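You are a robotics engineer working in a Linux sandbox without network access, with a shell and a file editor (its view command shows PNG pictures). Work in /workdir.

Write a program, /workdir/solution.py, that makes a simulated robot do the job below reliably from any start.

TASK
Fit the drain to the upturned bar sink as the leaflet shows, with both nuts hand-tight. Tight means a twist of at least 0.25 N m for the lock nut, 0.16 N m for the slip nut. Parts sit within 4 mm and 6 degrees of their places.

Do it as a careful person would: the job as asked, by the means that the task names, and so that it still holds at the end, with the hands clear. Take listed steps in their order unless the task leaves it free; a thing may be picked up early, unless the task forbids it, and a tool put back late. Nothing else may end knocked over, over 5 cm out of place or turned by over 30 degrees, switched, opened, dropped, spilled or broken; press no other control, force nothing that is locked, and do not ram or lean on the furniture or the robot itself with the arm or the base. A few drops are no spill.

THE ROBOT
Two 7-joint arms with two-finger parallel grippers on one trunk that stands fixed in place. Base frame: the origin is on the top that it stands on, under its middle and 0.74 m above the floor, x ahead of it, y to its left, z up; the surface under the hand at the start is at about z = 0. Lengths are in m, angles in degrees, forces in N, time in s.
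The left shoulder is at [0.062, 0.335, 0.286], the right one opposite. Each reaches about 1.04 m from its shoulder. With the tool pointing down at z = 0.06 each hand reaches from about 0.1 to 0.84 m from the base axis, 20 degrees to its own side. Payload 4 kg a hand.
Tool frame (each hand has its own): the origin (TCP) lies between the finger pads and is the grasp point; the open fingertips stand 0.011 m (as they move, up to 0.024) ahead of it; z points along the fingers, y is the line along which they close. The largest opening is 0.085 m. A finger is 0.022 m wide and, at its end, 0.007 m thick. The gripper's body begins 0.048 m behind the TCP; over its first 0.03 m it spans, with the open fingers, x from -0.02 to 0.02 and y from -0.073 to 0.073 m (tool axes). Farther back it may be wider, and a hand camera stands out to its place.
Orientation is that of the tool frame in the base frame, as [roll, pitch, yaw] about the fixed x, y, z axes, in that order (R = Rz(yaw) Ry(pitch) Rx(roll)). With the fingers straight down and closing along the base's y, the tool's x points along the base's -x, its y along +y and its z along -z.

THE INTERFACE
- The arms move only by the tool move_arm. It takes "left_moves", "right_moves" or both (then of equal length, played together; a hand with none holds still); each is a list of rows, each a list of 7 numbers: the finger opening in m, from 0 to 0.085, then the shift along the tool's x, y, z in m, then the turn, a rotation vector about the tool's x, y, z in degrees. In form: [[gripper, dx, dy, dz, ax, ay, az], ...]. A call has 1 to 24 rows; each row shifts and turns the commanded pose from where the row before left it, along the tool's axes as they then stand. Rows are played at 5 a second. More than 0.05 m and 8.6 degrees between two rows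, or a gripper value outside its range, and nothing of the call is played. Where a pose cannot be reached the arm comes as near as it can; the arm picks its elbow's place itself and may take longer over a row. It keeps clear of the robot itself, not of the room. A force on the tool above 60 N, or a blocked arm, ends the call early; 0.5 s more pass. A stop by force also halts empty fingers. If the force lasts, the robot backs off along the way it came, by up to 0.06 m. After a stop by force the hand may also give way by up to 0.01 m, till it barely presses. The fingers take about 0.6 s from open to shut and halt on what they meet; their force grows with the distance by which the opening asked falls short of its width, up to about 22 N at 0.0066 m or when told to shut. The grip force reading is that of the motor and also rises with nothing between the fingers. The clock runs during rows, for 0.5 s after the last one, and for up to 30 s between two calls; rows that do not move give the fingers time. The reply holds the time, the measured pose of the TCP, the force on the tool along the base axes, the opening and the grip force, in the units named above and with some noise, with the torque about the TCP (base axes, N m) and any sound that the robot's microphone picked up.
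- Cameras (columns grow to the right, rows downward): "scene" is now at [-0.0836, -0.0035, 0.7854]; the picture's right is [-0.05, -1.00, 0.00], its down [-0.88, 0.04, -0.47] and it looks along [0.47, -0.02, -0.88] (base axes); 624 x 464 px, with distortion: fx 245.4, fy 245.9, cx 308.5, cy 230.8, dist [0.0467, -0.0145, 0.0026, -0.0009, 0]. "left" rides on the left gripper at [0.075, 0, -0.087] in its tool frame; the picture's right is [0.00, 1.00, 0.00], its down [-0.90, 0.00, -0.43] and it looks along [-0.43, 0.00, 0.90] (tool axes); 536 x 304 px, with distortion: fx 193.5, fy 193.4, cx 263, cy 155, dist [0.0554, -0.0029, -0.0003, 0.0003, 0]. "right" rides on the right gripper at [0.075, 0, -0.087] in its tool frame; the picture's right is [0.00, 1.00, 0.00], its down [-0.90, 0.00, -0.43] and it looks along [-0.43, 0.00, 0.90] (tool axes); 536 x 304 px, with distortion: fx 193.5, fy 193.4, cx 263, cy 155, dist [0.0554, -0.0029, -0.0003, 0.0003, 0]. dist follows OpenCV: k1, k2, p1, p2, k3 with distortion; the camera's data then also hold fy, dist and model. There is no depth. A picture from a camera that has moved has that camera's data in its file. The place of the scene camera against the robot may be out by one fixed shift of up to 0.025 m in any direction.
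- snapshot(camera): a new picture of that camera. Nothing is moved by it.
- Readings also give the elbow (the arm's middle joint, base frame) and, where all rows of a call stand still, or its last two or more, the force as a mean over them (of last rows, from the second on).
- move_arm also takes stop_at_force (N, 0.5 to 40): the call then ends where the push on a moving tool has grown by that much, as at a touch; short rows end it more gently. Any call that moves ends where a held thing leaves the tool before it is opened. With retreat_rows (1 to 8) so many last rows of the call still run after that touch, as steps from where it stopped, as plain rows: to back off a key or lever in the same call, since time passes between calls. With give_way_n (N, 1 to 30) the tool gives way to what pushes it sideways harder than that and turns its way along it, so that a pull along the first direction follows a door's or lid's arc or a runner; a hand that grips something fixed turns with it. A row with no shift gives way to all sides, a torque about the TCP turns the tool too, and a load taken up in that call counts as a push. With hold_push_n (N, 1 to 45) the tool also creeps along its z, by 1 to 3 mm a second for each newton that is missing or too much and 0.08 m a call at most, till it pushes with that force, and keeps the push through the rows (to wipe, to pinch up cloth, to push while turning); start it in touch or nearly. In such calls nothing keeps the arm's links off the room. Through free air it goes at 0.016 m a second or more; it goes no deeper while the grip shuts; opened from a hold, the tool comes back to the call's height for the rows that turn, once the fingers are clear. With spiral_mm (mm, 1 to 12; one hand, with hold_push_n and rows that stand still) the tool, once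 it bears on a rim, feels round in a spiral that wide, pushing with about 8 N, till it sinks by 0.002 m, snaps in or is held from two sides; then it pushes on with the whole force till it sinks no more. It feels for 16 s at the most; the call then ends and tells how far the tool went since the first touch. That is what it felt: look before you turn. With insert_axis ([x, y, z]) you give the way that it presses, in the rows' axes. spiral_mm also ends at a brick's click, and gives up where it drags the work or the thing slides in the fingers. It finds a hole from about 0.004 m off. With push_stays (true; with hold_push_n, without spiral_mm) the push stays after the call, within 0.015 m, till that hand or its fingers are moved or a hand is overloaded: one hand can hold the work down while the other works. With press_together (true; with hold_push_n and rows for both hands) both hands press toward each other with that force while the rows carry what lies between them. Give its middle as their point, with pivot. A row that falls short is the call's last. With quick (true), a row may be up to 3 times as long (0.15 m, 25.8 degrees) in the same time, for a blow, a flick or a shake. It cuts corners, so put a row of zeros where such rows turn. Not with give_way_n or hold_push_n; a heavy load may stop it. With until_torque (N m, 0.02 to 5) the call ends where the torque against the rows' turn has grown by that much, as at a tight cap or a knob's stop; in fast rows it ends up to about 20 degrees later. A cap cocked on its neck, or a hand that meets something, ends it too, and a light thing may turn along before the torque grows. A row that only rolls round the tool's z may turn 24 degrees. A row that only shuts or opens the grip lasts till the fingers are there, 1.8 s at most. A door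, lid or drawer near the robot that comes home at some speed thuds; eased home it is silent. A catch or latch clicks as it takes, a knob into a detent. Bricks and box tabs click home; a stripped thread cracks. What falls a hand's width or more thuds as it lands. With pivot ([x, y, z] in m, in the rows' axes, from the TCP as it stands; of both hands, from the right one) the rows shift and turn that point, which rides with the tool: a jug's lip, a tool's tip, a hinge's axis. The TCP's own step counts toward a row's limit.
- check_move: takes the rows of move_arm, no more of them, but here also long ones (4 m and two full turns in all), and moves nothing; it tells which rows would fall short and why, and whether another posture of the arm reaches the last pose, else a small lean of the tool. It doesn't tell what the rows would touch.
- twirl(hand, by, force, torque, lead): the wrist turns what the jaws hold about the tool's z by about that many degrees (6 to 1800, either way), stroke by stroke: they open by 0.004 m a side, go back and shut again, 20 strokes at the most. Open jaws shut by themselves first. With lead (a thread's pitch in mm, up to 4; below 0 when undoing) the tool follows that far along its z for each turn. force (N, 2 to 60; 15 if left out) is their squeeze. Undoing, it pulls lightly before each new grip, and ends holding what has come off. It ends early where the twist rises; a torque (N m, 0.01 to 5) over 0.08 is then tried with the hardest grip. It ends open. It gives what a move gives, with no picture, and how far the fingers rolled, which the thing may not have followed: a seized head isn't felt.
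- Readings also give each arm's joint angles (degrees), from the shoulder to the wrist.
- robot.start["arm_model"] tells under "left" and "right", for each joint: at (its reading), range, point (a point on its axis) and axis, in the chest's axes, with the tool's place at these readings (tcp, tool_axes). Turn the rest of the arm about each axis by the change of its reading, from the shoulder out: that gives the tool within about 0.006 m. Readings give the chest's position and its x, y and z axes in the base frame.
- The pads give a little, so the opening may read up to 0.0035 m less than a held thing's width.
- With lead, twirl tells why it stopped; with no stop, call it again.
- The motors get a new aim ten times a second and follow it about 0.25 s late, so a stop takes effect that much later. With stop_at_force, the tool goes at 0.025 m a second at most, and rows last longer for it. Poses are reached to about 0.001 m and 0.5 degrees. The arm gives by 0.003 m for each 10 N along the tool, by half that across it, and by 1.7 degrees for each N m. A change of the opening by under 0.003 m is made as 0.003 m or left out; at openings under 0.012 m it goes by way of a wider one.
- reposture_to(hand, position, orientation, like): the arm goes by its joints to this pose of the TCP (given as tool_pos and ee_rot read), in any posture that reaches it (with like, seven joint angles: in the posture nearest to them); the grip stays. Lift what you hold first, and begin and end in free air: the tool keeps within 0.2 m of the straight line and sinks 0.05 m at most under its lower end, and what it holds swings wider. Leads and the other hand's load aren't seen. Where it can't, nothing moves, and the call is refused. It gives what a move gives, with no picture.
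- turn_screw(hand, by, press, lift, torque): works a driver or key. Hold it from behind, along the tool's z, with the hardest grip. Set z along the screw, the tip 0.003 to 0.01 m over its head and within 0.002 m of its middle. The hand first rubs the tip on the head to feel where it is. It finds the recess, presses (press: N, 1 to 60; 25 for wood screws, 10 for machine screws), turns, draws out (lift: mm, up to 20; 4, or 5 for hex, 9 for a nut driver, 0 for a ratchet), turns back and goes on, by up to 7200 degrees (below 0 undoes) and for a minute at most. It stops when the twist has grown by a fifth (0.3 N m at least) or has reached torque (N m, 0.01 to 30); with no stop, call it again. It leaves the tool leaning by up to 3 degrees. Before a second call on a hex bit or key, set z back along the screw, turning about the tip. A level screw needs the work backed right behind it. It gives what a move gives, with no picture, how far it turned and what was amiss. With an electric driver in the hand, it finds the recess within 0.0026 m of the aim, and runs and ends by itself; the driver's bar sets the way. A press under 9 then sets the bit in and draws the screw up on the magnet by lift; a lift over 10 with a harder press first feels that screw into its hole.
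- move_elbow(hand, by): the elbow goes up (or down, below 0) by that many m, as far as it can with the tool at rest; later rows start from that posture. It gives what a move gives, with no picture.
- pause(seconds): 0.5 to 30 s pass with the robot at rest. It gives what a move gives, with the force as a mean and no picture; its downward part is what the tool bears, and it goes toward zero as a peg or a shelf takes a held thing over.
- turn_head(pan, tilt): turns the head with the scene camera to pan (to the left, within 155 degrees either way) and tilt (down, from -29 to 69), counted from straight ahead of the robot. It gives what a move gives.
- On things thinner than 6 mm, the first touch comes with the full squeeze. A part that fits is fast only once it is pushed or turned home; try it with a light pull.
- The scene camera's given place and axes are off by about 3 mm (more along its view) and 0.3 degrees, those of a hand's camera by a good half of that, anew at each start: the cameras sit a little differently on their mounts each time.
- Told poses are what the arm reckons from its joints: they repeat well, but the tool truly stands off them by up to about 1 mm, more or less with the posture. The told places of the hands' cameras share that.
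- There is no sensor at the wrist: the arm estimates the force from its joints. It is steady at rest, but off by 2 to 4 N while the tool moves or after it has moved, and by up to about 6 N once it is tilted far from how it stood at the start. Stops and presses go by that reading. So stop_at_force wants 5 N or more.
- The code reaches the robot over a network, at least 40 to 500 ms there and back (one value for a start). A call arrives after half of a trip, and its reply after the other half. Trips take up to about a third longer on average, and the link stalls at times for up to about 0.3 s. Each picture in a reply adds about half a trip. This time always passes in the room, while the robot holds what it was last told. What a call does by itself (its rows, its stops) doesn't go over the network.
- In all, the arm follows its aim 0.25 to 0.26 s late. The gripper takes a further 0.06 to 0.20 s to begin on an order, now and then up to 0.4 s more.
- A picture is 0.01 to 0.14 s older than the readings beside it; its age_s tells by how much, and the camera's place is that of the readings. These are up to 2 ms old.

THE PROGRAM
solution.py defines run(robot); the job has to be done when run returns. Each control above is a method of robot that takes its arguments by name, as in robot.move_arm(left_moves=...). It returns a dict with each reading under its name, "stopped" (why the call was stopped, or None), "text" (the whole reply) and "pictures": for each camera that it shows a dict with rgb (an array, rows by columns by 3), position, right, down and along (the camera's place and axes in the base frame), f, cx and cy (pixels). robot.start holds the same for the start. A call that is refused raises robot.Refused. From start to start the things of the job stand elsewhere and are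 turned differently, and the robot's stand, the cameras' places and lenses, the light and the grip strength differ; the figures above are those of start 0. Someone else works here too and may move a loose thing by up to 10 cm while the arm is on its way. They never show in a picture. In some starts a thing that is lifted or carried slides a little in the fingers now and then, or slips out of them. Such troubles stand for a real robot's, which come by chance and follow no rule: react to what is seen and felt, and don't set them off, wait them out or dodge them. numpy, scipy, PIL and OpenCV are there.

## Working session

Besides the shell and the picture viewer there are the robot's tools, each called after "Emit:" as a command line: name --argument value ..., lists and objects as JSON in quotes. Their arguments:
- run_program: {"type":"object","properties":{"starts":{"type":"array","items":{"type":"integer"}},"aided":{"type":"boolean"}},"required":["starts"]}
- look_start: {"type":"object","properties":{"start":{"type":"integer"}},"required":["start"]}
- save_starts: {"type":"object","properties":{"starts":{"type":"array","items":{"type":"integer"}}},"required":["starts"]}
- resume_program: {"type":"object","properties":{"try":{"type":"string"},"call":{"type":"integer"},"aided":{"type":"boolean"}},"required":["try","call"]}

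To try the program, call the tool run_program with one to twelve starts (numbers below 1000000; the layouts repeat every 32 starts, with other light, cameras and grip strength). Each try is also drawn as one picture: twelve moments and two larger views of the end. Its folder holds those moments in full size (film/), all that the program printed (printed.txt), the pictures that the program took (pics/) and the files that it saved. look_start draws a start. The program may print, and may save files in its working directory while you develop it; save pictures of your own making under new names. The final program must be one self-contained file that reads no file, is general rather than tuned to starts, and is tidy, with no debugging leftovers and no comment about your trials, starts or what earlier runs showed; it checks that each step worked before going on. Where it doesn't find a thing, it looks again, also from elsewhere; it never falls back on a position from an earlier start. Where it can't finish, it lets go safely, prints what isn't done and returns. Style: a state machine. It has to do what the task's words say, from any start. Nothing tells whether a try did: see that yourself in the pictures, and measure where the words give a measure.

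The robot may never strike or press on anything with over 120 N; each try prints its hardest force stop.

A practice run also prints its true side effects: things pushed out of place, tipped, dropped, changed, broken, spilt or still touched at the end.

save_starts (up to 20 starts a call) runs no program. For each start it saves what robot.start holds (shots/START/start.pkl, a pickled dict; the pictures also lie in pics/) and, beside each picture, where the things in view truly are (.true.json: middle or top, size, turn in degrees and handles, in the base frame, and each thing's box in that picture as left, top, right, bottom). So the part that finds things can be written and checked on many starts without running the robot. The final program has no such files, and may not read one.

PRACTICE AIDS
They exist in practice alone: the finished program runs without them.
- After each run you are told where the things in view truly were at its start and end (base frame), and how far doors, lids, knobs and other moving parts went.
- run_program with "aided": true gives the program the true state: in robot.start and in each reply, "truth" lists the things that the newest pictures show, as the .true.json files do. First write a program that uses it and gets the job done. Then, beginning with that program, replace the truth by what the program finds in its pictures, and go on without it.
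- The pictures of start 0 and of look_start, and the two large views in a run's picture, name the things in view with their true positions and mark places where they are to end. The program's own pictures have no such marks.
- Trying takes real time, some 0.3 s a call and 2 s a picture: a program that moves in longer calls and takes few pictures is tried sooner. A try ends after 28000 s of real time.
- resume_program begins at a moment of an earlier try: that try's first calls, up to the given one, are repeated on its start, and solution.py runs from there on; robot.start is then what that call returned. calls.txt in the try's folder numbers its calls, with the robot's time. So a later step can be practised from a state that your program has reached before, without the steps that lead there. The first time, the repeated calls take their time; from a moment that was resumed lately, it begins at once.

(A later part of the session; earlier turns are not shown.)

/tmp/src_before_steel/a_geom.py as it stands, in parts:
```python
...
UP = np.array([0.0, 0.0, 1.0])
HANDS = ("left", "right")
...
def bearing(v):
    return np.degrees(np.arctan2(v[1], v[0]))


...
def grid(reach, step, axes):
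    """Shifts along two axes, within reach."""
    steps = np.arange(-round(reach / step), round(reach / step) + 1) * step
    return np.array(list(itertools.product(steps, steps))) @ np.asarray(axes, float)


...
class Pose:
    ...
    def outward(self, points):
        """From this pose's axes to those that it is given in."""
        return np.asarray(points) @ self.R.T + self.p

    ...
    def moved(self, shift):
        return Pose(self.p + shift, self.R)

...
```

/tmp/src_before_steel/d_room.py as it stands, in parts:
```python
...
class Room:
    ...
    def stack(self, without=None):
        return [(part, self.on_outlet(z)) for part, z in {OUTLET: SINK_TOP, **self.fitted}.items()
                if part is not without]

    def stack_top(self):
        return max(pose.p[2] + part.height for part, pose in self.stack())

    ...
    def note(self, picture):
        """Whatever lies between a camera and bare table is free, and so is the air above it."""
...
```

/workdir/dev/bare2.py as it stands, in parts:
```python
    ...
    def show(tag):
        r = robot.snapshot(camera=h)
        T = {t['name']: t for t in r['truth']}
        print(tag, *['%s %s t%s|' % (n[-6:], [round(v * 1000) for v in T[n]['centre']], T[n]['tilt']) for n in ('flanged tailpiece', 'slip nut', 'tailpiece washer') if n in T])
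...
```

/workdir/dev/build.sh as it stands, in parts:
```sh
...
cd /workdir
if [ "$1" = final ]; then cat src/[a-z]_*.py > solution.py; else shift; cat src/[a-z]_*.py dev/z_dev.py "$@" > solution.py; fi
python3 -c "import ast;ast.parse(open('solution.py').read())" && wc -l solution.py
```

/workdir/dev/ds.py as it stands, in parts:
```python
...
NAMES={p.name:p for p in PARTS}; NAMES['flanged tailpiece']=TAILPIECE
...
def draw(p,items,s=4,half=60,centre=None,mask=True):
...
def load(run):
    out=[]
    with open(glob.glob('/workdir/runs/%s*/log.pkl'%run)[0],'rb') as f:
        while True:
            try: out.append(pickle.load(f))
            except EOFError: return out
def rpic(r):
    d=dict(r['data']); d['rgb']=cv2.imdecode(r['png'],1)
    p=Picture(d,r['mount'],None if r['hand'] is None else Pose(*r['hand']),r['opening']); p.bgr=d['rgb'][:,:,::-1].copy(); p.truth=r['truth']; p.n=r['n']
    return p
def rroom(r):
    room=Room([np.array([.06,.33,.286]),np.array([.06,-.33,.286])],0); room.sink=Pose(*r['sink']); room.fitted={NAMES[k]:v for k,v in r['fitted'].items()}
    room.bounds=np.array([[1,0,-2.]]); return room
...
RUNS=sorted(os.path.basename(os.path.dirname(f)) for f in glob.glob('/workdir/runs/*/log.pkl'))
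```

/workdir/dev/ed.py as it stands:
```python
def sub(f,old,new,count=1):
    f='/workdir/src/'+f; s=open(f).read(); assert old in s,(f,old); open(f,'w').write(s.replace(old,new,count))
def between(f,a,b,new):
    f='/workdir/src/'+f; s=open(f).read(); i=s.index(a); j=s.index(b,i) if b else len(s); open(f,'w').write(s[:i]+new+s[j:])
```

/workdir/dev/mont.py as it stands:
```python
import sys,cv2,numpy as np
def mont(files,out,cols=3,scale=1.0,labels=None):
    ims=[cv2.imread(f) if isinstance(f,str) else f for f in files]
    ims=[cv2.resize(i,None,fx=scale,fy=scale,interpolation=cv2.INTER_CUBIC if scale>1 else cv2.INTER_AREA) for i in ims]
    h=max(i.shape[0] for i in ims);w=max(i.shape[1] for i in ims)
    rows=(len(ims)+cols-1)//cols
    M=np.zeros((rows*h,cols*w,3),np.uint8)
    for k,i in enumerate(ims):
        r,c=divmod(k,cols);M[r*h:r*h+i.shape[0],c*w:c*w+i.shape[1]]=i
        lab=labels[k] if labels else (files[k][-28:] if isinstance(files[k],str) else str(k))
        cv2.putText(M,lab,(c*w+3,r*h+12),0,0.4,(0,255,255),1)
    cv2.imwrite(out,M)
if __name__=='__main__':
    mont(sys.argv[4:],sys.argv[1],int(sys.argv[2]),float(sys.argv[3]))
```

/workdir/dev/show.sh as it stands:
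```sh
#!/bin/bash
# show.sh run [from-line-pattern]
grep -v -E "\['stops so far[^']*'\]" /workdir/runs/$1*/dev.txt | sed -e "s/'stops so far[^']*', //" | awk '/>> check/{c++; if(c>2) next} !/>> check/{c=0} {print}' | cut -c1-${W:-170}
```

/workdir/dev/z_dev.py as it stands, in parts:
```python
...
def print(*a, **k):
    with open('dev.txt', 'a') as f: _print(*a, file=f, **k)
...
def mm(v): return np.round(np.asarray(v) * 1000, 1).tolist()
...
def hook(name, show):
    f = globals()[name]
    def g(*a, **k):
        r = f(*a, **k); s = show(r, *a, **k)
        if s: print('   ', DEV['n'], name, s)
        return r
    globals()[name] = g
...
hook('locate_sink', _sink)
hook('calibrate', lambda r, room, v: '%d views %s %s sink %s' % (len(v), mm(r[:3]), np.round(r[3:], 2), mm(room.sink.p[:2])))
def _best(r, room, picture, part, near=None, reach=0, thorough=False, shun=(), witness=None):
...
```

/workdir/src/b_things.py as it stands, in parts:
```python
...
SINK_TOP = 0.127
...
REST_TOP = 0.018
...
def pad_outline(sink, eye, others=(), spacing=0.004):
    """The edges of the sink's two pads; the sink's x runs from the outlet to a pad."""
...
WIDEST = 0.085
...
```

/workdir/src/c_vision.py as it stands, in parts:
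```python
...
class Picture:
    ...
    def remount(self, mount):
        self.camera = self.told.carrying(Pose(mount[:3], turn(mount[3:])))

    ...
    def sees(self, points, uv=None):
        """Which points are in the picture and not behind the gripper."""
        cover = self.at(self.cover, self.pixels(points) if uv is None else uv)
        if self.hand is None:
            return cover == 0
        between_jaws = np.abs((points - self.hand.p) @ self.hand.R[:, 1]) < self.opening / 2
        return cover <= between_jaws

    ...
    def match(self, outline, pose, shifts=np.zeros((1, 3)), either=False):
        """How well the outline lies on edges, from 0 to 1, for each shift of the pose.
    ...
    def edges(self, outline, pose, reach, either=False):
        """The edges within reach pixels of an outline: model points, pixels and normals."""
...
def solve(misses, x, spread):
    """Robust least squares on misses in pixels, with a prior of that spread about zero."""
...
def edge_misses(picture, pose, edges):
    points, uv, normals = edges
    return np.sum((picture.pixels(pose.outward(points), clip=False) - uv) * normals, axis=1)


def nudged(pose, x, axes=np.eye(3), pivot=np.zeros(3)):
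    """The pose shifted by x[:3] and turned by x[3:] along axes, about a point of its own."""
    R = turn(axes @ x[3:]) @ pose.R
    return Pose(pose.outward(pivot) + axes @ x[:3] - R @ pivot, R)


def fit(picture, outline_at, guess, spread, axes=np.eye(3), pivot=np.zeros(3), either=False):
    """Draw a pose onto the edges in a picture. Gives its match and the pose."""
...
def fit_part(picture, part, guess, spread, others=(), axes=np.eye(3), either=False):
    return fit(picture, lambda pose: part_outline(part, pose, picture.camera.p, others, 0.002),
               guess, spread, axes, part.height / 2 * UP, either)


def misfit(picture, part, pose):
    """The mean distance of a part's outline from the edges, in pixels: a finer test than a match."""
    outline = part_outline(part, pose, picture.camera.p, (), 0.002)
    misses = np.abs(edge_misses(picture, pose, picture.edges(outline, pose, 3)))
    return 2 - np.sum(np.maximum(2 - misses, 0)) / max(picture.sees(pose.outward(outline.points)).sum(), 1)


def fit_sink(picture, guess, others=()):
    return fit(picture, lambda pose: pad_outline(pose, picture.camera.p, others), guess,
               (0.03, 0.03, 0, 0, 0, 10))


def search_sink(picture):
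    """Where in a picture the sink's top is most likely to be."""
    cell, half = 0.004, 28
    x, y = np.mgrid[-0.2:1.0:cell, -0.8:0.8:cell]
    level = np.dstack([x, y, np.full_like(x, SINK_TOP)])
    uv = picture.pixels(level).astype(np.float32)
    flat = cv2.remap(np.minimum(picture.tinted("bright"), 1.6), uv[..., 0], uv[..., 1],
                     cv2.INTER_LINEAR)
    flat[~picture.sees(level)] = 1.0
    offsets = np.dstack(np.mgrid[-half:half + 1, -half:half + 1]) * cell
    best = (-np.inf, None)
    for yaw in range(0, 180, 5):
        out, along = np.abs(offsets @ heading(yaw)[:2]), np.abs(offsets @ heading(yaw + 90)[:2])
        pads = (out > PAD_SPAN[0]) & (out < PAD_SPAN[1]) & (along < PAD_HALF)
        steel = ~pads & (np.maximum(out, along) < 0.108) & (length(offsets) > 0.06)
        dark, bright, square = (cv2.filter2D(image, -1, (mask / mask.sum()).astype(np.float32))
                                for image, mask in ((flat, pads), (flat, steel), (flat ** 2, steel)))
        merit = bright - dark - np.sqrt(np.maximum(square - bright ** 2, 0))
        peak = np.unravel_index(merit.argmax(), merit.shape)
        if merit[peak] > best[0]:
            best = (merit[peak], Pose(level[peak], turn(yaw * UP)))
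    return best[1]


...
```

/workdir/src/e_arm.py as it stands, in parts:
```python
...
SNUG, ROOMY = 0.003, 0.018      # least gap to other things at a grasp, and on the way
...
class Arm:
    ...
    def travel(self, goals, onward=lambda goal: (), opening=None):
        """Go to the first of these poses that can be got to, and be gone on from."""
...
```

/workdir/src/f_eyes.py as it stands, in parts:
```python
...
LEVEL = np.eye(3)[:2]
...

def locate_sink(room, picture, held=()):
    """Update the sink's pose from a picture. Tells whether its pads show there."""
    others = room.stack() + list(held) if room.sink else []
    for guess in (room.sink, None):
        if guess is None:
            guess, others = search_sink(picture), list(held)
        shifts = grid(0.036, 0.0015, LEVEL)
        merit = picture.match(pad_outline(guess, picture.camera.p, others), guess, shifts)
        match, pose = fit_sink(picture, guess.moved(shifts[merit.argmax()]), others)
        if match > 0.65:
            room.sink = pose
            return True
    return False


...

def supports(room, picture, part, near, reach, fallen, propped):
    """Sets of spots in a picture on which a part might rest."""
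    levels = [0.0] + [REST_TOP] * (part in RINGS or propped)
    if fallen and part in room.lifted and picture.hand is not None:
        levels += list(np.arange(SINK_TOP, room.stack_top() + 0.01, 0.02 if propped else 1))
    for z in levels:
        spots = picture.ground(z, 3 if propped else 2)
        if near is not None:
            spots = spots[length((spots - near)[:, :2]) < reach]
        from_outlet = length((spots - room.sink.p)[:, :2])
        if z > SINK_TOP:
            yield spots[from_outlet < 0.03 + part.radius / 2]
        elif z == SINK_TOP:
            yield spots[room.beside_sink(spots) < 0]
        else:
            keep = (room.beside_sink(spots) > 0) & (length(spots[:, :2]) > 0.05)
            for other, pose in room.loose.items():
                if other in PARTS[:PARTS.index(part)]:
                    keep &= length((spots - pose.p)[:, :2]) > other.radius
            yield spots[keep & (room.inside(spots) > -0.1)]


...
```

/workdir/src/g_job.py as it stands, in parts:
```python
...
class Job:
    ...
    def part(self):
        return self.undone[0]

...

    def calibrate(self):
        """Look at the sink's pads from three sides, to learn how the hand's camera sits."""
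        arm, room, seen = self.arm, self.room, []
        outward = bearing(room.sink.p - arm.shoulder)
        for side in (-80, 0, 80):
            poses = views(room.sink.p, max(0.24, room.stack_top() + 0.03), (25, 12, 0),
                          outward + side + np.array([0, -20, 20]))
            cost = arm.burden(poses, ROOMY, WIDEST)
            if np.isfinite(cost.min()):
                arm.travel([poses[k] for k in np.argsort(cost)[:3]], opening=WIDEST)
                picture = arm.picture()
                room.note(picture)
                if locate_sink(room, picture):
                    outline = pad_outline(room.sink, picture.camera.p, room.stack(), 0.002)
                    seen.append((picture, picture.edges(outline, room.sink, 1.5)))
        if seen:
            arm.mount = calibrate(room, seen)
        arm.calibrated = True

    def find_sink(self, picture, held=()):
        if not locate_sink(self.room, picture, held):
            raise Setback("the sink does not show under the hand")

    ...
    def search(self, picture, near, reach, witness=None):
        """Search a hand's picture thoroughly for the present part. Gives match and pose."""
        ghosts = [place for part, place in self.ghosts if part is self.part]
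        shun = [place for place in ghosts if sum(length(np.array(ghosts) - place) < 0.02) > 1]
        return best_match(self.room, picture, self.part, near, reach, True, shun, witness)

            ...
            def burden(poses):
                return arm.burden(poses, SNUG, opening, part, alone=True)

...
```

View /workdir/dev/m.png

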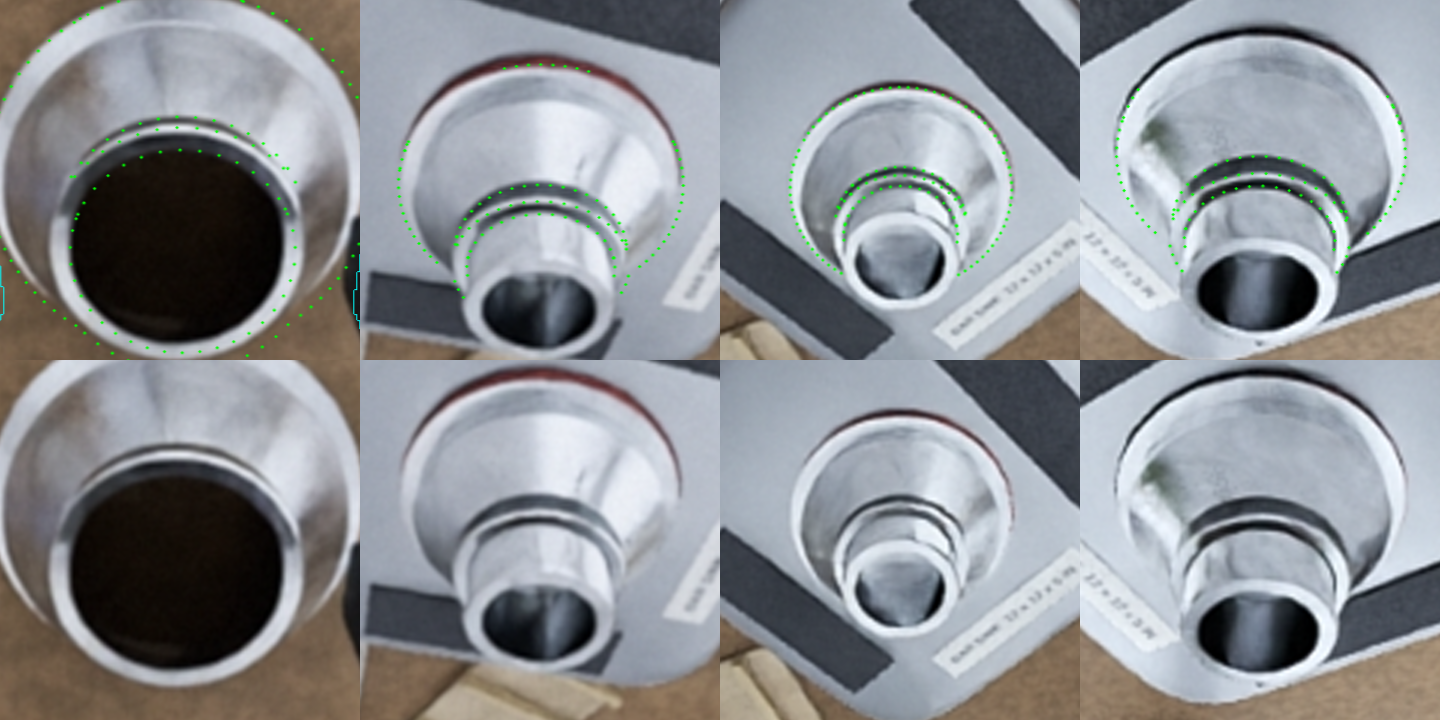

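```bash
cd /workdir && grep -h " calibrate " runs/04[689]*/dev.txt runs/053*/dev.txt | cut -c1-100 | awk '{print $3,$5,$6,$7,$8,$9,$10,$11}' | tr -d '[],' | sort -k4 -n | awk 'NR<=6||NR>=62' ; grep " calibrate " runs/053_start60/dev.txt; cat > dev/t.py <<'EOF'
import glob,re,collections,numpy as np
C=collections.defaultdict(list)
for f in sorted(glob.glob('/workdir/runs/04[689]*/dev.txt')+glob.glob('/workdir/runs/053*/dev.txt')):
    st=None
    for l in open(f):
        m=re.match(r'== (\w+) \[(.*)\]',l)
        if m: st=m.groups()
        m=re.search(r'travel .* yaw (-?\d+) lean (-?\d+)',l)
        if m: yaw,lean=map(int,m.groups())
        m=re.search(r'locate_sink (\w+) .* yaw ([-\d.]+)',l)
        if m and st[0]=='check':
            rel=abs((yaw-float(m.group(2))+90)%180-90)
            C[int(round(rel/15))*15].append(m.group(1)=='True')
            if m.group(1)!='True': print(f[14:25],st,rel,lean)
for k in sorted(C): print(k,len(C[k]),np.mean(C[k]).round(2))
EOF
python dev/t.py
```

```text
3 0.3 0.6 -3.5 0.08 0.11 0.01 sink
3 1.4 1.0 -3.5 -0.01 0.12 0. 
3 0.1 -0.3 -3.4  0.03 0.03 -0.01
3 0.5 0.5 -3.0 -0.04 0.09 -0.02 sink
3 -0.7 0.3 -2.7  0.03 -0.09 -0.06
3 0.1 2.7 -2.5 -0.07 0.03 0.06 sink
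3 -0.4 1.4 2.5 -0.01 0.05 0. 
3 -0.0 0.7 2.9 -0.01 0.07 -0.01 sink
3 -0.5 -0.4 2.9 -0.01 0.08 -0.06 sink
3 -1.6 -1.4 3.0  0.04 -0.06 0.
3 -0.4 -0.2 3.3 -0.06 -0.03 -0.01 sink
3 -1.2 1.2 3.3  0.02 -0.02 -0.01
3 1.2 1.1 3.6  0.03 0.14 -0.01
2 0.9 -0.9 3.8  0.08 -0. -0.03
3 0.7 0.3 4.0 -0. 0.06 0.01 sink
3 2.2 1.2 4.0 -0.08 0.03 -0.1 
    58 calibrate 3 views [2.2, 1.2, 4.0] [-0.08  0.03 -0.1 ] sink [361.0, -29.3]
053_start60 ('check', 'lock shell') 15.199999999999989 -12
0 33 1.0
15 48 0.98
30 37 1.0
45 43 1.0
60 68 1.0
75 33 1.0
90 28 1.0
```

```bash
cd /workdir/dev && cat > t.py <<'EOF'
from ds import *
L=load('053_start60')
r=[r for r in L if r['n']==179][0]
p=rpic(r); room=rroom(r); print(r['mount'], room.fitted.values())
others=room.stack()
shifts = grid(0.036, 0.0015, LEVEL)
o=pad_outline(room.sink,p.camera.p,others)
merit=p.match(o,room.sink,shifts); print(merit.max(),shifts[merit.argmax()],p.sees(room.sink.outward(o.points)).mean())
m,pose=fit_sink(p,room.sink.moved(shifts[merit.argmax()]),others); print(m,pose.p)
cv2.imwrite('m.png',draw(p,[(o,pose)],2,None))
EOF
python t.py; sed -n 1,30p ../runs/053_start60/dev.txt | cut -c1-150 | grep -v best_match; grep -n "fit_held\|again" ../runs/053_start60/dev.txt | cut -c1-120
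```

```text
[0. 0. 0. 0. 0. 0.] dict_values([0.127, 0.13, 0.132])
0.61252317478189 [0.0015 0.     0.    ] 1.0
0.48972886410324584 [ 0.36059089 -0.02844386  0.127     ]
== survey [rubber gasket] call 0 t=0
    1 locate_sink True [362.8, -37.2] yaw 90.2 err [2.8, -7.2]
    7 right travel [ 0.277 -0.455  0.38 ] yaw -30 lean 0 q [-25, -9, 4, 101, 1, 88, -1]
    13 left travel [0.301 0.395 0.38 ] yaw 15 lean 0 q [-9, -9, 5, 101, 1, 88, -1]
== find [rubber gasket] call 14 t=25
    19 left travel [ 0.373 -0.01   0.256] yaw -110 lean 25 q [26, 20, -6, 98, -26, 60, 91]
    20 locate_sink False [362.8, -37.2] yaw 90.2
    23 left travel [ 0.353 -0.01   0.256] yaw -70 lean 25 q [40, 9, -1, 113, -20, 38, 44]
    24 locate_sink False [362.8, -37.2] yaw 90.2
    28 left travel [ 0.334 -0.042  0.256] yaw 10 lean 25 q [74, 20, 6, 98, 26, 60, -91]
    29 locate_sink False [362.8, -37.2] yaw 90.2
    36 left travel [0.307 0.412 0.175] yaw 120 lean 0 q [-15, 5, 4, 130, -1, 46, -100]
== fetch [rubber gasket] call 37 t=67
== pick [rubber gasket] call 37 t=67
    43 left travel [0.016 0.494 0.38 ] yaw 105 lean 0 q [-93, -20, 7, 109, 2, 92, -5]
    48 right travel [ 0.386 -0.054  0.257] yaw -36 lean 0 q [36, 19, -5, 93, 2, 68, -78]
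    49 locate_sink True [364.4, -29.2] yaw 90.1 err [4.4, 0.8]
    52 right travel [ 0.338 -0.041  0.256] yaw 24 lean 25 q [42, 3, -14, 120, 23, 38, -48]
    53 locate_sink True [361.8, -25.4] yaw 90.2 err [1.8, 4.6]
    57 right travel [ 0.346 -0.002  0.257] yaw 124 lean 0 q [42, 20, -9, 91, 3, 69, 72]
    58 locate_sink True [357.9, -28.2] yaw 90.4 err [-2.1, 1.8]
    58 calibrate 3 views [2.2, 1.2, 4.0] [-0.08  0.03 -0.1 ] sink [361.0, -29.3]
    61 right travel [0.322 0.324 0.106] yaw 180 lean -6 q [68, 69, -15, 26, 20, 86, 105]
    62 again 0.51 at [332.1, 369.9, 8.3] tilt 17 err [-0.3, -0.8, -10.2] (true tilt 0)
== pick [rubber gasket] call 62 t=113
    65 right travel [0.28  0.369 0.116] yaw 70 lean 16 q [73, 56, 0, 53, 0, 54, -3]
27:    62 again 0.51 at [332.1, 369.9, 8.3] tilt 17 err [-0.3, -0.8, -10.2] (true tilt 0)
32:    66 again 0.98 at [332.2, 371.6, 18.0] tilt 0 err [0.2, 0.6, -0.5] (true tilt 0)
35:    70 again 0.95 at [332.4, 371.4, 18.0] tilt 0 err [0.4, 0.4, -0.5] (true tilt 0)
39:    80 fit_held SLIDE [6.2, -0.2, 3.0] 0.5  at [363.3, -22.9, 216.3] tilt 0 err [1.3, 0.1, -0.2] (true tilt 0)
53:    99 again 0.98 at [282.4, 244.6, 18.0] tilt 0 err [1.4, 0.6, -0.0] (true tilt 0)
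56:    104 again 0.98 at [281.3, 244.0, 16.4] tilt 0 err [0.3, 0.0, -1.6] (true tilt 0)
60:    112 fit_held kept at [361.6, -29.8, 218.5] tilt 0 err [-0.4, -0.8, 0.5] (true tilt 0)
74:    144 again 0.97 at [235.1, -372.1, -0.0] tilt 0 err [2.1, -0.1, -0.0] (true tilt 0)
76:    148 again -0.00 at [235.3, -371.1, 0.0] tilt 0 err [-50.7, -56.1, 0.0] (true tilt 0)
84:    157 again 0.81 at [288.1, -315.8, -0.0] tilt 0 err [2.1, -0.8, -0.0] (true tilt 0)
86:    161 again 0.41 at [288.0, -315.7, -0.0] tilt 0 err [2.0, -0.7, -0.0] (true tilt 0)
91:    170 fit_held SLIDE [-2.5, -1.6, 6.8] 0.2  at [362.5, -27.6, 210.7] tilt 0 err [1.5, 0.5, -7.3] (true tilt 0)
203:    441 again 0.89 at [298.0, -520.0, -0.0] tilt 0 err [0.0, 1.0, -0.5] (true tilt 0)
205:    446 again 0.84 at [298.1, -520.1, -0.0] tilt 0 err [0.1, 0.9, -0.5] (true tilt 0)
209:    454 fit_held kept at [362.4, -29.7, 217.6] tilt 0 err [0.4, 0.3, 0.1] (true tilt 0)
240:    502 again 0.98 at [449.8, -247.2, 0.0] tilt 0 err [0.8, 0.8, -0.2] (true tilt 0)
242:    506 again 0.92 at [449.5, -247.2, -0.0] tilt 0 err [0.5, 0.8, -0.3] (true tilt 0)
246:    514 fit_held kept at [361.2, -29.2, 217.6] tilt 0 err [0.2, -0.2, -0.6] (true tilt 0)
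260:    530 again 0.97 at [473.7, -336.8, -0.0] tilt 0 err [0.7, 0.2, -0.0] (true tilt 0)
262:    535 again 0.91 at [473.8, -336.4, -0.0] tilt 0 err [0.8, 0.6, -0.0] (true tilt 0)
266:    543 fit_held kept at [362.3, -29.4, 227.5] tilt 0 err [0.2, -0.5, -0.5] (true tilt 0)
280:    560 again 0.96 at [411.3, -464.0, -0.0] tilt 0 err [1.3, 1.0, -0.5] (true tilt 0)
282:    564 again 0.98 at [410.3, -463.8, -2.7] tilt 1 err [0.4, 1.0, -3.2] (true tilt 0)
286:    572 fit_held kept at [361.6, -29.6, 296.0] tilt 0 err [-0.4, 0.4, 0.5] (true tilt 0)
```

View /workdir/dev/m.png

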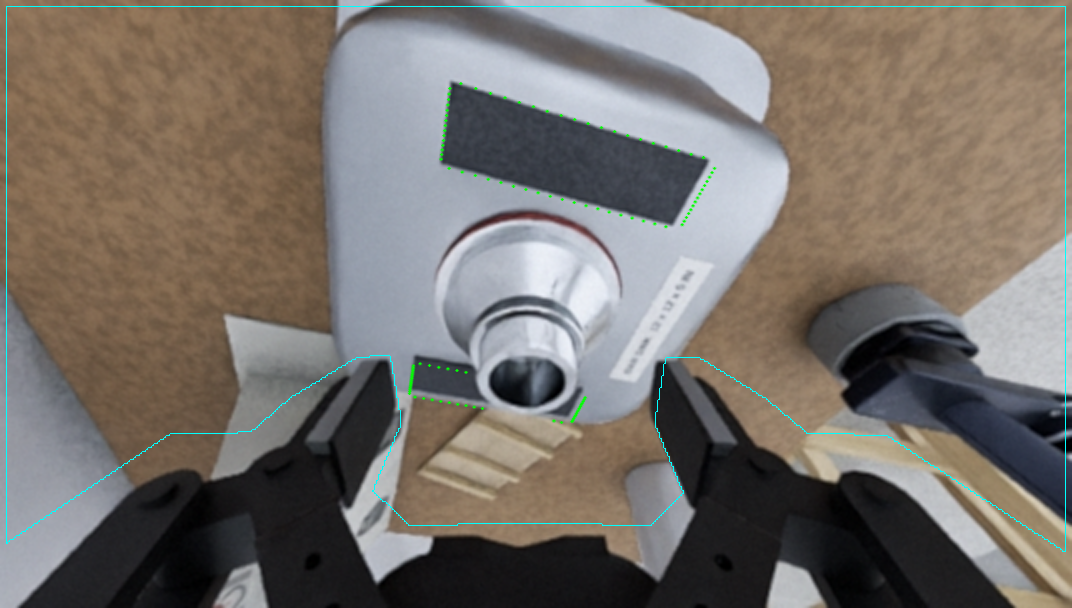

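```bash
cd /workdir/dev && cat > e.py <<'EOF'
from ed import *
between('f_eyes.py','def locate_sink(','def supports(','''def find_pads(room, picture, held=(), play=0.0):
    """The sink's pose in a picture, its height free by about play; None if its pads do not show."""
    others = room.stack() + list(held) if room.sink else []
    for guess in (room.sink, None):
        if guess is None:
            guess, others = search_sink(picture), list(held)
        shifts = grid(0.036, 0.0015, LEVEL)
        merit = picture.match(pad_outline(guess, picture.camera.p, others), guess, shifts)
        match, pose = fit(picture, lambda pose: pad_outline(pose, picture.camera.p, others),
                          guess.moved(shifts[merit.argmax()]), (0.03, 0.03, play, 0, 0, 10))
        if match > 0.65:
            return pose
    return None


def locate_sink(room, picture, held=()):
    """Update the sink's pose from a picture. Tells whether its pads show there."""
    pose = find_pads(room, picture, held)
    room.sink = pose or room.sink
    return pose is not None


def calibrate(room, pictures):
    """The error of a camera's mount that makes the pads agree in its pictures, or None."""
    def misses(x):
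        sink = nudged(room.sink, np.array([x[6], x[7], 0, 0, 0, x[8]]))
        for picture, _ in views:
            picture.remount(x[:6])
        return np.concatenate([edge_misses(picture, sink, edges) for picture, edges in views])

    views = []
    for picture in pictures:
        pose = find_pads(room, picture, play=0.005)
        if pose:
            room.sink = pose.moved((SINK_TOP - pose.p[2]) * UP)
            outline = pad_outline(pose, picture.camera.p, room.stack(), 0.002)
            views.append((picture, picture.edges(outline, pose, 1.5)))
    if not views:
        return None
    x = solve(misses, np.zeros(9), np.array([0.002, 0.002, 0.003, 0.2, 0.2, 0.2, 0.02, 0.02, 5]))
    room.sink = nudged(room.sink, np.array([x[6], x[7], 0, 0, 0, x[8]]))
    return x[:6]


''')
between('c_vision.py','def fit_sink(','def search_sink(','')
EOF
cp -r ../src /tmp/src_before_cal; python e.py; grep -n "fit_sink" ../src/* *.py | head; cat > t.py <<'EOF'
from ds import *
import sys
for run in [x for x in RUNS if x[:3] in('053','049')]:
    L=load(run); txt=open('/workdir/runs/%s/dev.txt'%run).read()
    old={int(m.group(1)):m.group(2) for m in re.finditer(r'(\d+) calibrate (.*) sink',txt)}
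    for arm in HANDS:
        R=[r for r in L if r['hand'] is not None and r['arm']==arm and not np.any(r['mount'])][:3]
        if len(R)<3: continue
        room=rroom(R[0]); P=[rpic(r) for r in R]
        x=calibrate(room,P); t=R[-1]['truth'].get('bar sink')
        M=[p.match(pad_outline(room.sink,p.camera.p,room.stack()),room.sink)[0] for p in P]
        print(run,arm,np.round(x[:3]*1000,1),np.round(x[3:],2),np.round(M,2),'err',np.round((room.sink.p[:2]-t['centre'][:2])*1000,1),'|',(old.get(R[-1]['n']) or '')[:28])
EOF
python t.py
```

```text
e.py:47:between('c_vision.py','def fit_sink(','def search_sink(','')
t.py:9:m,pose=fit_sink(p,room.sink.moved(shifts[merit.argmax()]),others); print(m,pose.p)
049_start35 left [-0.   0.2  0.3] [0.06 0.01 0.01] [0.99 0.99 0.99] err [0.3 1.4] | 3 views [0.0, 0.2, 0.3] [0.0
049_start35 right [ 0.4 -0.2  1.8] [-0.06  0.01 -0.01] [0.99 0.99 0.99] err [-0.1  1.2] | 3 views [0.3, -0.1, 1.8] [-0
049_start38 left [-1.6 -1.3  3. ] [ 0.05 -0.06  0.  ] [0.99 0.98 0.99] err [ 0.  -1.1] | 3 views [-1.6, -1.4, 3.0] [ 
049_start38 right [ 0.8 -1.3  4.4] [ 0.11 -0.   -0.05] [0.99 0.99 0.99] err [-0.  -0.9] | 2 views [0.9, -0.9, 3.8] [ 0
049_start39 left [-0.2 -0.2  1. ] [-0.05  0.02 -0.  ] [0.99 0.99 0.99] err [-1.2 -1.1] | 3 views [-0.2, -0.2, 1.0] [-
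049_start39 right [-0.7  1.   0.8] [0.01 0.01 0.01] [0.99 0.99 0.98] err [-1.2 -0.9] | 3 views [-0.7, 1.0, 0.8] [-0
049_start41 left [0.3 0.4 0.8] [-0.04 -0.01 -0.  ] [0.99 0.99 0.99] err [-1.2 -1. ] | 3 views [0.3, 0.4, 0.8] [-0.
049_start41 right [1.3 1.  1.2] [-0.13  0.07 -0.02] [0.99 0.99 0.98] err [-0.8 -0.1] | 3 views [1.3, 1.1, 1.2] [-0.
049_start42 left [ 0.8  0.7 -0.5] [-0.06  0.02  0.01] [0.99 0.99 0.99] err [0.7 1.2] | 3 views [0.8, 0.6, -0.5] [-0
049_start42 right [-1.4 -0.5  0.4] [ 0.    0.01 -0.02] [0.99 0.99 0.98] err [0.3 1.6] | 3 views [-1.4, -0.5, 0.4] [ 
049_start44 left [-0.6  0.7 -1. ] [0.01 0.03 0.05] [0.99 0.98 0.99] err [ 0.1 -0.1] | 3 views [-0.5, 0.7, -1.0] [0
049_start44 right [-1.2 -0.2  1.7] [ 0.07 -0.02  0.04] [0.98 0.98 0.98] err [-0.2 -1. ] | 3 views [-1.2, -0.1, 1.7] [ 
049_start46 left [-0.2 -0.2  2.4] [0.03 0.   0.01] [0.99 0.99 0.99] err [ 1.3 -0.3] | 3 views [-0.2, -0.2, 2.4] [0
049_start46 right [ 0.3  1.2 -2.2] [ 0.05 -0.01  0.01] [0.99 0.99 0.99] err [-1.1 -0.7] | 3 views [0.3, 1.2, -2.2] [ 0
049_start48 left [-0.4  1.4  2.5] [-0.01  0.04  0.  ] [0.99 0.99 0.99] err [-0.2  0.9] | 3 views [-0.4, 1.4, 2.5] [-0
049_start48 right [1.2 2.  1.1] [-0.15  0.13 -0.05] [0.99 0.97 0.99] err [0.2 1. ] | 3 views [1.2, 2.0, 1.0] [-0.
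049_start49 left [-0.7  0.3 -2.7] [ 0.03 -0.1  -0.06] [0.99 0.9  0.99] err [-0.4  0.1] | 3 views [-0.7, 0.3, -2.7] [ 
049_start49 right [1.9 2.  0.1] [-0.01  0.02 -0.01] [0.99 0.97 0.99] err [-0.2  0.3] | 3 views [1.9, 2.0, 0.1] [-0.
049_start52 left [-0.1  2.4 -0.5] [-0.21  0.09  0.02] [0.99 0.99 0.99] err [ 1.2 -0. ] | 3 views [-0.1, 2.4, -0.5] [-
049_start52 right [1.1 0.9 0.6] [-0.08  0.07 -0.  ] [0.99 0.99 0.99] err [ 1.6 -0. ] | 3 views [1.1, 0.9, 0.6] [-0.
049_start56 left [ 1.4  1.  -3.6] [-0.02  0.14  0.  ] [0.99 0.96 0.99] err [-0.6  0.1] | 3 views [1.4, 1.0, -3.5] [-0
049_start56 right [-0.3  0.1  0.2] [ 0.2  -0.05 -0.01] [0.99 0.99 0.99] err [-0.3  0.3] | 3 views [-0.3, 0.1, 0.2] [ 0
049_start63 left [-0.4  0.7 -1. ] [0.09 0.08 0.03] [0.99 0.99 0.99] err [-1.3  0.6] | 3 views [-0.4, 0.7, -1.1] [0
049_start63 right [-0.   1.1  2.5] [-0.19 -0.04 -0.01] [0.99 0.99 0.99] err [-0.5  0.9] | 3 views [-0.0, 1.1, 2.5] [-0
053_start50 left [-0.3 -0.   3.6] [-0.   -0.04 -0.01] [0.99 0.99 0.99] err [-0.3  0.9] | 3 views [-0.4, -0.2, 3.3] [-
053_start50 right [-2.3 -0.2 -1.5] [-0.05  0.07 -0.02] [0.98 0.99 0.98] err [0.5 1.4] | 3 views [-2.2, -0.2, -1.6] [
053_start51 left [ 0.5 -0.5  0.9] [-0.07  0.04  0.04] [0.99 0.99 0.99] err [ 0.8 -2. ] | 3 views [0.5, -0.5, 0.9] [-0
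053_start51 right [-0.2  0.6 -0. ] [ 0.02  0.04 -0.01] [0.99 0.99 0.99] err [ 1.1 -1. ] | 3 views [-0.2, 0.6, -0.0] [ 
053_start53 left [1.9 0.  0.6] [0.05 0.08 0.02] [0.99 0.99 0.99] err [0.7 0.1] | 3 views [1.9, 0.0, 0.6] [0.0
053_start53 right [ 0.5  0.6 -3. ] [-0.03  0.08 -0.02] [0.99 0.98 0.98] err [0.6 0.4] | 3 views [0.5, 0.5, -3.0] [-0
053_start54 left [-0.2  0.8 -0.6] [0.02 0.12 0.07] [0.99 0.99 0.99] err [-0.3 -0.1] | 3 views [-0.2, 0.7, -0.6] [0
053_start54 right [ 0.7  0.1 -0.6] [0.01 0.15 0.01] [0.98 0.97 0.98] err [-0.4  0.3] | 3 views [0.7, 0.1, -0.6] [0.
053_start55 left [-0.3  1.9  0.7] [-0.02 -0.02  0.01] [0.99 0.99 0.99] err [-0.2  1.4] | 3 views [-0.3, 1.9, 0.7] [-0
053_start55 right [0.  0.1 1.2] [0.11 0.11 0.04] [0.99 0.98 0.99] err [-0.9 -0.1] | 3 views [0.0, 0.1, 1.2] [0.1
053_start57 left [-0.9  1.7  1.7] [ 0.02 -0.05 -0.  ] [0.99 0.99 0.99] err [-0.7 -0.1] | 3 views [-1.0, 1.7, 1.7] [ 0
053_start57 right [ 0.  -1.1  0.1] [ 0.04  0.04 -0.03] [0.99 0.99 0.99] err [ 0.3 -0.3] | 3 views [0.0, -1.1, 0.1] [ 0
053_start58 left [-0.2  2.5 -2.6] [-0.09  0.08  0.08] [0.99 0.97 0.99] err [-0.  -0.5] | 3 views [0.1, 2.7, -2.5] [-0
053_start58 right [0.1 0.3 1.9] [-0.03  0.14  0.03] [0.99 0.98 0.98] err [-0.6 -0.3] | 3 views [0.1, 0.3, 1.9] [-0.
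053_start59 left [ 0.1 -0.3 -3.7] [0.01 0.02 0.03] [0.98 0.99 0.99] err [ 0.9 -0. ] | 3 views [0.1, -0.3, -3.4] [ 
053_start59 right [-0.5 -0.5  3. ] [-0.    0.1  -0.04] [0.99 0.99 0.99] err [ 0.2 -0.3] | 3 views [-0.5, -0.4, 2.9] [-
053_start60 left [ 1.5  1.6 -6.8] [-0.06  0.04 -0.  ] [0.97 0.99 0.93] err [1. 0.] | 
053_start60 right [2.1 1.2 4. ] [-0.07  0.05 -0.09] [0.99 0.99 0.99] err [1.  0.7] | 3 views [2.2, 1.2, 4.0] [-0.
053_start61 left [-0.  -1.2 -2.4] [ 0.07 -0.03  0.01] [0.99 0.99 0.98] err [ 1.  -0.5] | 3 views [-0.1, -1.3, -2.4] [
053_start61 right [ 0.2  2.7 -0.2] [-0.04  0.08 -0.02] [0.98 0.99 0.99] err [ 1.1 -1.3] | 3 views [0.2, 2.7, -0.2] [-0
053_start62 left [1.3 0.6 3.9] [-0.08  0.09 -0.01] [0.99 0.99 0.99] err [ 0.7 -2. ] | 3 views [1.2, 1.1, 3.6] [ 0.
053_start62 right [ 0.2  0.7 -3.6] [0.09 0.12 0.  ] [0.98 0.99 0.99] err [-0.6 -1.6] | 3 views [0.3, 0.6, -3.5] [0.
053_start64 left [-0.6  1.4  1.8] [-0.03 -0.04  0.02] [0.98 0.98 0.98] err [0.1 1. ] | 3 views [-0.6, 1.4, 1.8] [-0
053_start64 right [0.9 1.2 2.3] [-0.12  0.12 -0.04] [0.98 0.98 0.98] err [0.9 0.6] | 3 views [0.9, 1.2, 2.3] [-0.
```

```bash
cd /workdir/dev && cat > e.py <<'EOF'
from ed import *
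between('g_job.py','    def calibrate(self):','    def find_sink(','''    def calibrate(self):
        """Look at the sink's pads from three sides, to learn how the hand's camera sits."""
        arm, room, pictures = self.arm, self.room, []
        outward = bearing(room.sink.p - arm.shoulder)
        for side in (-80, 0, 80):
            poses = views(room.sink.p, max(0.24, room.stack_top() + 0.03), (25, 12, 0),
                          outward + side + np.array([0, -20, 20]))
            cost = arm.burden(poses, ROOMY, WIDEST)
            if np.isfinite(cost.min()):
                arm.travel([poses[k] for k in np.argsort(cost)[:3]], opening=WIDEST)
                pictures.append(arm.picture())
                room.note(pictures[-1])
        mount = mount_error(room, pictures)
        if mount is not None:
            arm.mount, arm.calibrated = mount, True

''')
sub('f_eyes.py','def calibrate(room, pictures):','def mount_error(room, pictures):')
s=open('z_dev.py').read().replace("hook('calibrate', lambda r, room, v: '%d views %s %s sink %s' % (len(v), mm(r[:3]), np.round(r[3:], 2), mm(room.sink.p[:2])))","hook('mount_error', lambda r, room, v: 'NONE (does not show)' if r is None else '%d views %s %s sink %s' % (len(v), mm(r[:3]), np.round(r[3:], 2), mm(room.sink.p[:2])))")
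open('z_dev.py','w').write(s)
EOF
python e.py; cd ..; dev/build.sh dev; W=160 dev/show.sh 053_start60 | sed -n 24,34p;  W=160 dev/show.sh 053_start54 | awk '/find \[friction/{f=1} /place \[friction/{exit} f'
```

```text
2158 solution.py
    58 locate_sink True [357.9, -28.2] yaw 90.4 err [-2.1, 1.8]
    58 calibrate 3 views [2.2, 1.2, 4.0] [-0.08  0.03 -0.1 ] sink [361.0, -29.3]
    61 right travel [0.322 0.324 0.106] yaw 180 lean -6 q [68, 69, -15, 26, 20, 86, 105]
    62 again 0.51 at [332.1, 369.9, 8.3] tilt 17 err [-0.3, -0.8, -10.2] (true tilt 0)
    62 best_match rubber gasket W e3 0.98 at [332.5, 370.6, 18.0] tilt 0 err [0.5, -0.4, -0.5] (true tilt 0)
== pick [rubber gasket] call 62 t=113
    65 right travel [0.28  0.369 0.116] yaw 70 lean 16 q [73, 56, 0, 53, 0, 54, -3]
    66 best_match friction ring e1 0.86 at [279.7, 239.1, 4.9] tilt 5 err [-1.2, -5.0, -13.1] (true tilt 0)
    66 again 0.98 at [332.2, 371.6, 18.0] tilt 0 err [0.2, 0.6, -0.5] (true tilt 0)
    68 right feel_toward False left [0.1, -0.2, -0.6] F [1.0, -2.2, 0.3]
    69 right feel_toward False left [0.2, -0.1, 0.2] F [0.7, -1.6, 0.7]
== find [friction ring] call 86 t=132
    89 right travel [0.268 0.276 0.181] yaw 105 lean 10 q [65, 46, -6, 62, -2, 64, 36]
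    90 best_match friction ring e3 0.98 at [272.9, 257.0, 13.6] tilt 1 err [-0.1, -1.0, -4.4] (true tilt 0)
== fetch [friction ring] call 90 t=136
== pick [friction ring] call 90 t=136
    93 right travel [0.248 0.217 0.114] yaw 140 lean 7 q [59, 47, -16, 75, 5, 58, 67]
    94 again 0.95 at [274.3, 257.2, 13.6] tilt 1 err [1.3, -0.8, -4.4] (true tilt 0)
    96 right feel_toward False left [0.1, -0.1, -0.6] F [-0.1, -0.7, 0.6]
     >> 97 move_arm ['stopped in row 4 (right hand): the force on the tool changed by as much as was asked; the commanded pose now l']
    97 right feel_toward True left [0.0, -0.4, -7.4] F [0.0, -1.3, 1.0]
    99 again 0.98 at [273.0, 257.6, 17.7] tilt 0 err [0.0, -0.4, -0.3] (true tilt 0)
Setback: the jaws did not close on the friction ring.
== recover [friction ring] call 100 t=152
== find [friction ring] call 103 t=155
    106 right travel [0.26  0.271 0.181] yaw 135 lean 10 q [59, 49, -17, 58, 4, 70, 64]
    107 best_match friction ring e3 0.98 at [254.0, 238.1, 15.3] tilt 11 err [-0.1, -0.0, -0.7] (true tilt 11)
== fetch [friction ring] call 107 t=158
== pick [friction ring] call 107 t=158
    110 right travel [0.275 0.185 0.11 ] yaw 40 lean 11 q [77, 38, 13, 92, -10, 40, -20]
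    111 again 0.98 at [253.1, 238.5, 15.1] tilt 12 err [-1.0, 0.3, -0.9] (true tilt 11)
    114 right feel_toward False left [-0.6, -0.0, -2.7] F [-2.8, -0.4, 6.2]
     >> 115 move_arm ['stopped in row 4 (right hand): the force on the tool changed by as much as was asked; the commanded pose now l']
    115 right feel_toward True left [1.2, 0.8, -9.2] F [-0.4, 0.5, 1.9]
    117 again 0.98 at [252.5, 239.7, 15.1] tilt 11 err [-1.6, -0.5, -0.9] (true tilt 11)
Setback: the jaws did not close on the friction ring.
== recover [friction ring] call 118 t=176
== find [friction ring] call 121 t=178
    124 right travel [0.266 0.253 0.181] yaw 45 lean 10 q [80, 41, 14, 71, -6, 60, -23]
    125 best_match friction ring e3 0.98 at [255.6, 231.1, 13.8] tilt 10 err [-0.5, -0.0, -0.2] (true tilt 10)
== fetch [friction ring] call 125 t=180
== pick [friction ring] call 125 t=180
    128 right travel [0.208 0.248 0.112] yaw 50 lean 10 q [84, 43, 12, 82, -5, 46, -24]
    129 again 0.97 at [255.6, 230.3, 9.4] tilt 10 err [-0.5, -0.8, -4.6] (true tilt 10)
    131 right feel_toward False left [0.1, -0.1, -0.2] F [-0.9, -1.2, 0.1]
     >> 132 move_arm ['stopped in row 4 (right hand): the force on the tool changed by as much as was asked; the commanded pose now l']
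    132 right feel_toward True left [0.8, -0.4, -4.3] F [-1.2, -1.6, 1.9]
    134 again 0.37 at [257.6, 226.5, 6.9] tilt 11 err [1.6, 2.3, -3.1] (true tilt 11)
    134 best_match friction ring W e3 0.97 at [255.3, 223.6, 10.0] tilt 11 err [-0.9, -0.5, 0.0] (true tilt 11)
== pick [friction ring] call 135 t=196
    138 right travel [0.274 0.249 0.116] yaw 130 lean -4 q [71, 47, -6, 72, 16, 56, 47]
    139 again 0.98 at [256.1, 223.0, 9.8] tilt 11 err [-0.1, -1.1, -0.2] (true tilt 11)
    142 right feel_toward False left [0.5, 0.4, -0.2] F [-1.9, 0.3, 1.7]
    143 right feel_toward False left [0.3, -0.1, -0.6] F [0.2, -0.9, 0.7]
    144 again 0.97 at [256.1, 222.6, 9.8] tilt 11 err [-0.0, -1.4, -0.2] (true tilt 11)
    145 right grasp opening 0.0109 force 45.3 held [-0.1, -48.5, 17.9] slant -0
```

```bash
cd /workdir/dev && cat > t.py <<'EOF'
import glob,re
n=0
for f in sorted(glob.glob('/workdir/runs/04[689]*/dev.txt')+glob.glob('/workdir/runs/053*/dev.txt')):
    for l in open(f):
        m=re.match(r'== (\w+) \[(.*)\]',l)
        if m: st=m.groups()
        m=re.search(r'(again|best_match (\D*) e3) ([\d.]+) at \[.*, (.*)\] tilt (\d+) err \[.*, (.*)\] \(true tilt (\d+)',l)
        if m and st[1] in('rubber gasket','friction ring') and float(m.group(3))>0.6:
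            n+=1
            if abs(float(m.group(6)))>2.5: print(f[14:25],st[0],l.strip()[:130])
print(n)
EOF
python t.py
```

```text
046_start26 find 67 best_match rubber gasket e3 0.97 at [176.4, 305.4, 8.4] tilt 14 err [-2.0, -0.7, -7.2] (true tilt 16)
046_start26 find 89 best_match rubber gasket W e3 0.94 at [177.9, 305.0, 12.2] tilt 14 err [-0.4, -1.0, -3.4] (true tilt 16)
046_start32 find 69 best_match friction ring e3 0.77 at [261.6, 236.9, 15.3] tilt 0 err [-0.4, -0.1, -2.7] (true tilt 0)
046_start32 pick 95 again 0.98 at [259.3, 235.3, 15.3] tilt 0 err [-2.7, -1.7, -2.7] (true tilt 0)
046_start32 pick 99 again 0.89 at [259.2, 234.7, 15.3] tilt 0 err [-2.8, -2.3, -2.7] (true tilt 0)
049_start35 find 78 best_match friction ring e3 0.98 at [213.1, 30.6, 15.2] tilt 1 err [0.1, -0.4, -2.8] (true tilt 0)
049_start35 pick 82 again 0.98 at [214.4, 30.7, 15.2] tilt 1 err [1.4, -0.3, -2.8] (true tilt 0)
053_start54 find 90 best_match friction ring e3 0.98 at [272.9, 257.0, 13.6] tilt 1 err [-0.1, -1.0, -4.4] (true tilt 0)
053_start54 pick 94 again 0.95 at [274.3, 257.2, 13.6] tilt 1 err [1.3, -0.8, -4.4] (true tilt 0)
053_start54 pick 129 again 0.97 at [255.6, 230.3, 9.4] tilt 10 err [-0.5, -0.8, -4.6] (true tilt 10)
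053_start60 find 37 best_match rubber gasket e3 0.94 at [332.4, 368.6, 5.6] tilt 6 err [0.3, -2.4, -12.9] (true tilt 0)
236
```

```bash
cd /workdir/dev && cat > t.py <<'EOF'
from ds import *
out=[]
for run in [x for x in RUNS if int(x[:3])>=30 and int(x[:3])<=53]:
    try: L=load(run)
    except Exception: continue
    txt=open('/workdir/runs/%s/dev.txt'%run).read(); byn={r['n']:r for r in L}
    st=None
    for l in txt.split('\n'):
        m=re.match(r'== (\w+) \[(.*)\]',l)
        if m: st=m.groups()
        m=re.search(r'(\d+) (again|best_match (\D*) e3) ([\d.]+) at \[(.*), (.*), (.*)\] tilt (\d+) err \[.*, (.*)\] \(true tilt (\d+)',l)
        if not(m and st[1] in('rubber gasket','friction ring') and float(m.group(4))>0.6): continue
        z,tilt,ez,tt=float(m.group(7)),int(m.group(8)),float(m.group(9)),int(m.group(10))
        if not(4<z<32 and tilt<12) or (abs(z-18)<0.5 and tilt==0): continue
        r=byn.get(int(m.group(1)))
        if not r or r['hand'] is None: continue
        p=rpic(r); room=rroom(r); part=NAMES[st[1]]
        c=np.array([float(m.group(k)) for k in(5,6,7)])/1000
        ray=p.camera.p-c; flat=Pose(c+ray*(REST_TOP-c[2])/ray[2],np.eye(3))
        mf,pf=fit_part(p,part,flat,(0.01,0.01,0,0,0,8))
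        print(run,m.group(1),part.name[:6],'z',z,'tilt',tilt,'ez',ez,'true tilt',tt,'match',m.group(4),'flat %.2f'%mf,'misfit %.2f'%misfit(p,part,pf))
EOF
python t.py
```

```text
Traceback (most recent call last):
  File "/workdir/dev/t.py", line 6, in <module>
    txt=open('/workdir/runs/%s/dev.txt'%run).read(); byn={r['n']:r for r in L}
        ~~~~^^^^^^^^^^^^^^^^^^^^^^^^^^^^^^^^
FileNotFoundError: [Errno 2] No such file or directory: '/workdir/runs/030_start4/dev.txt'
```

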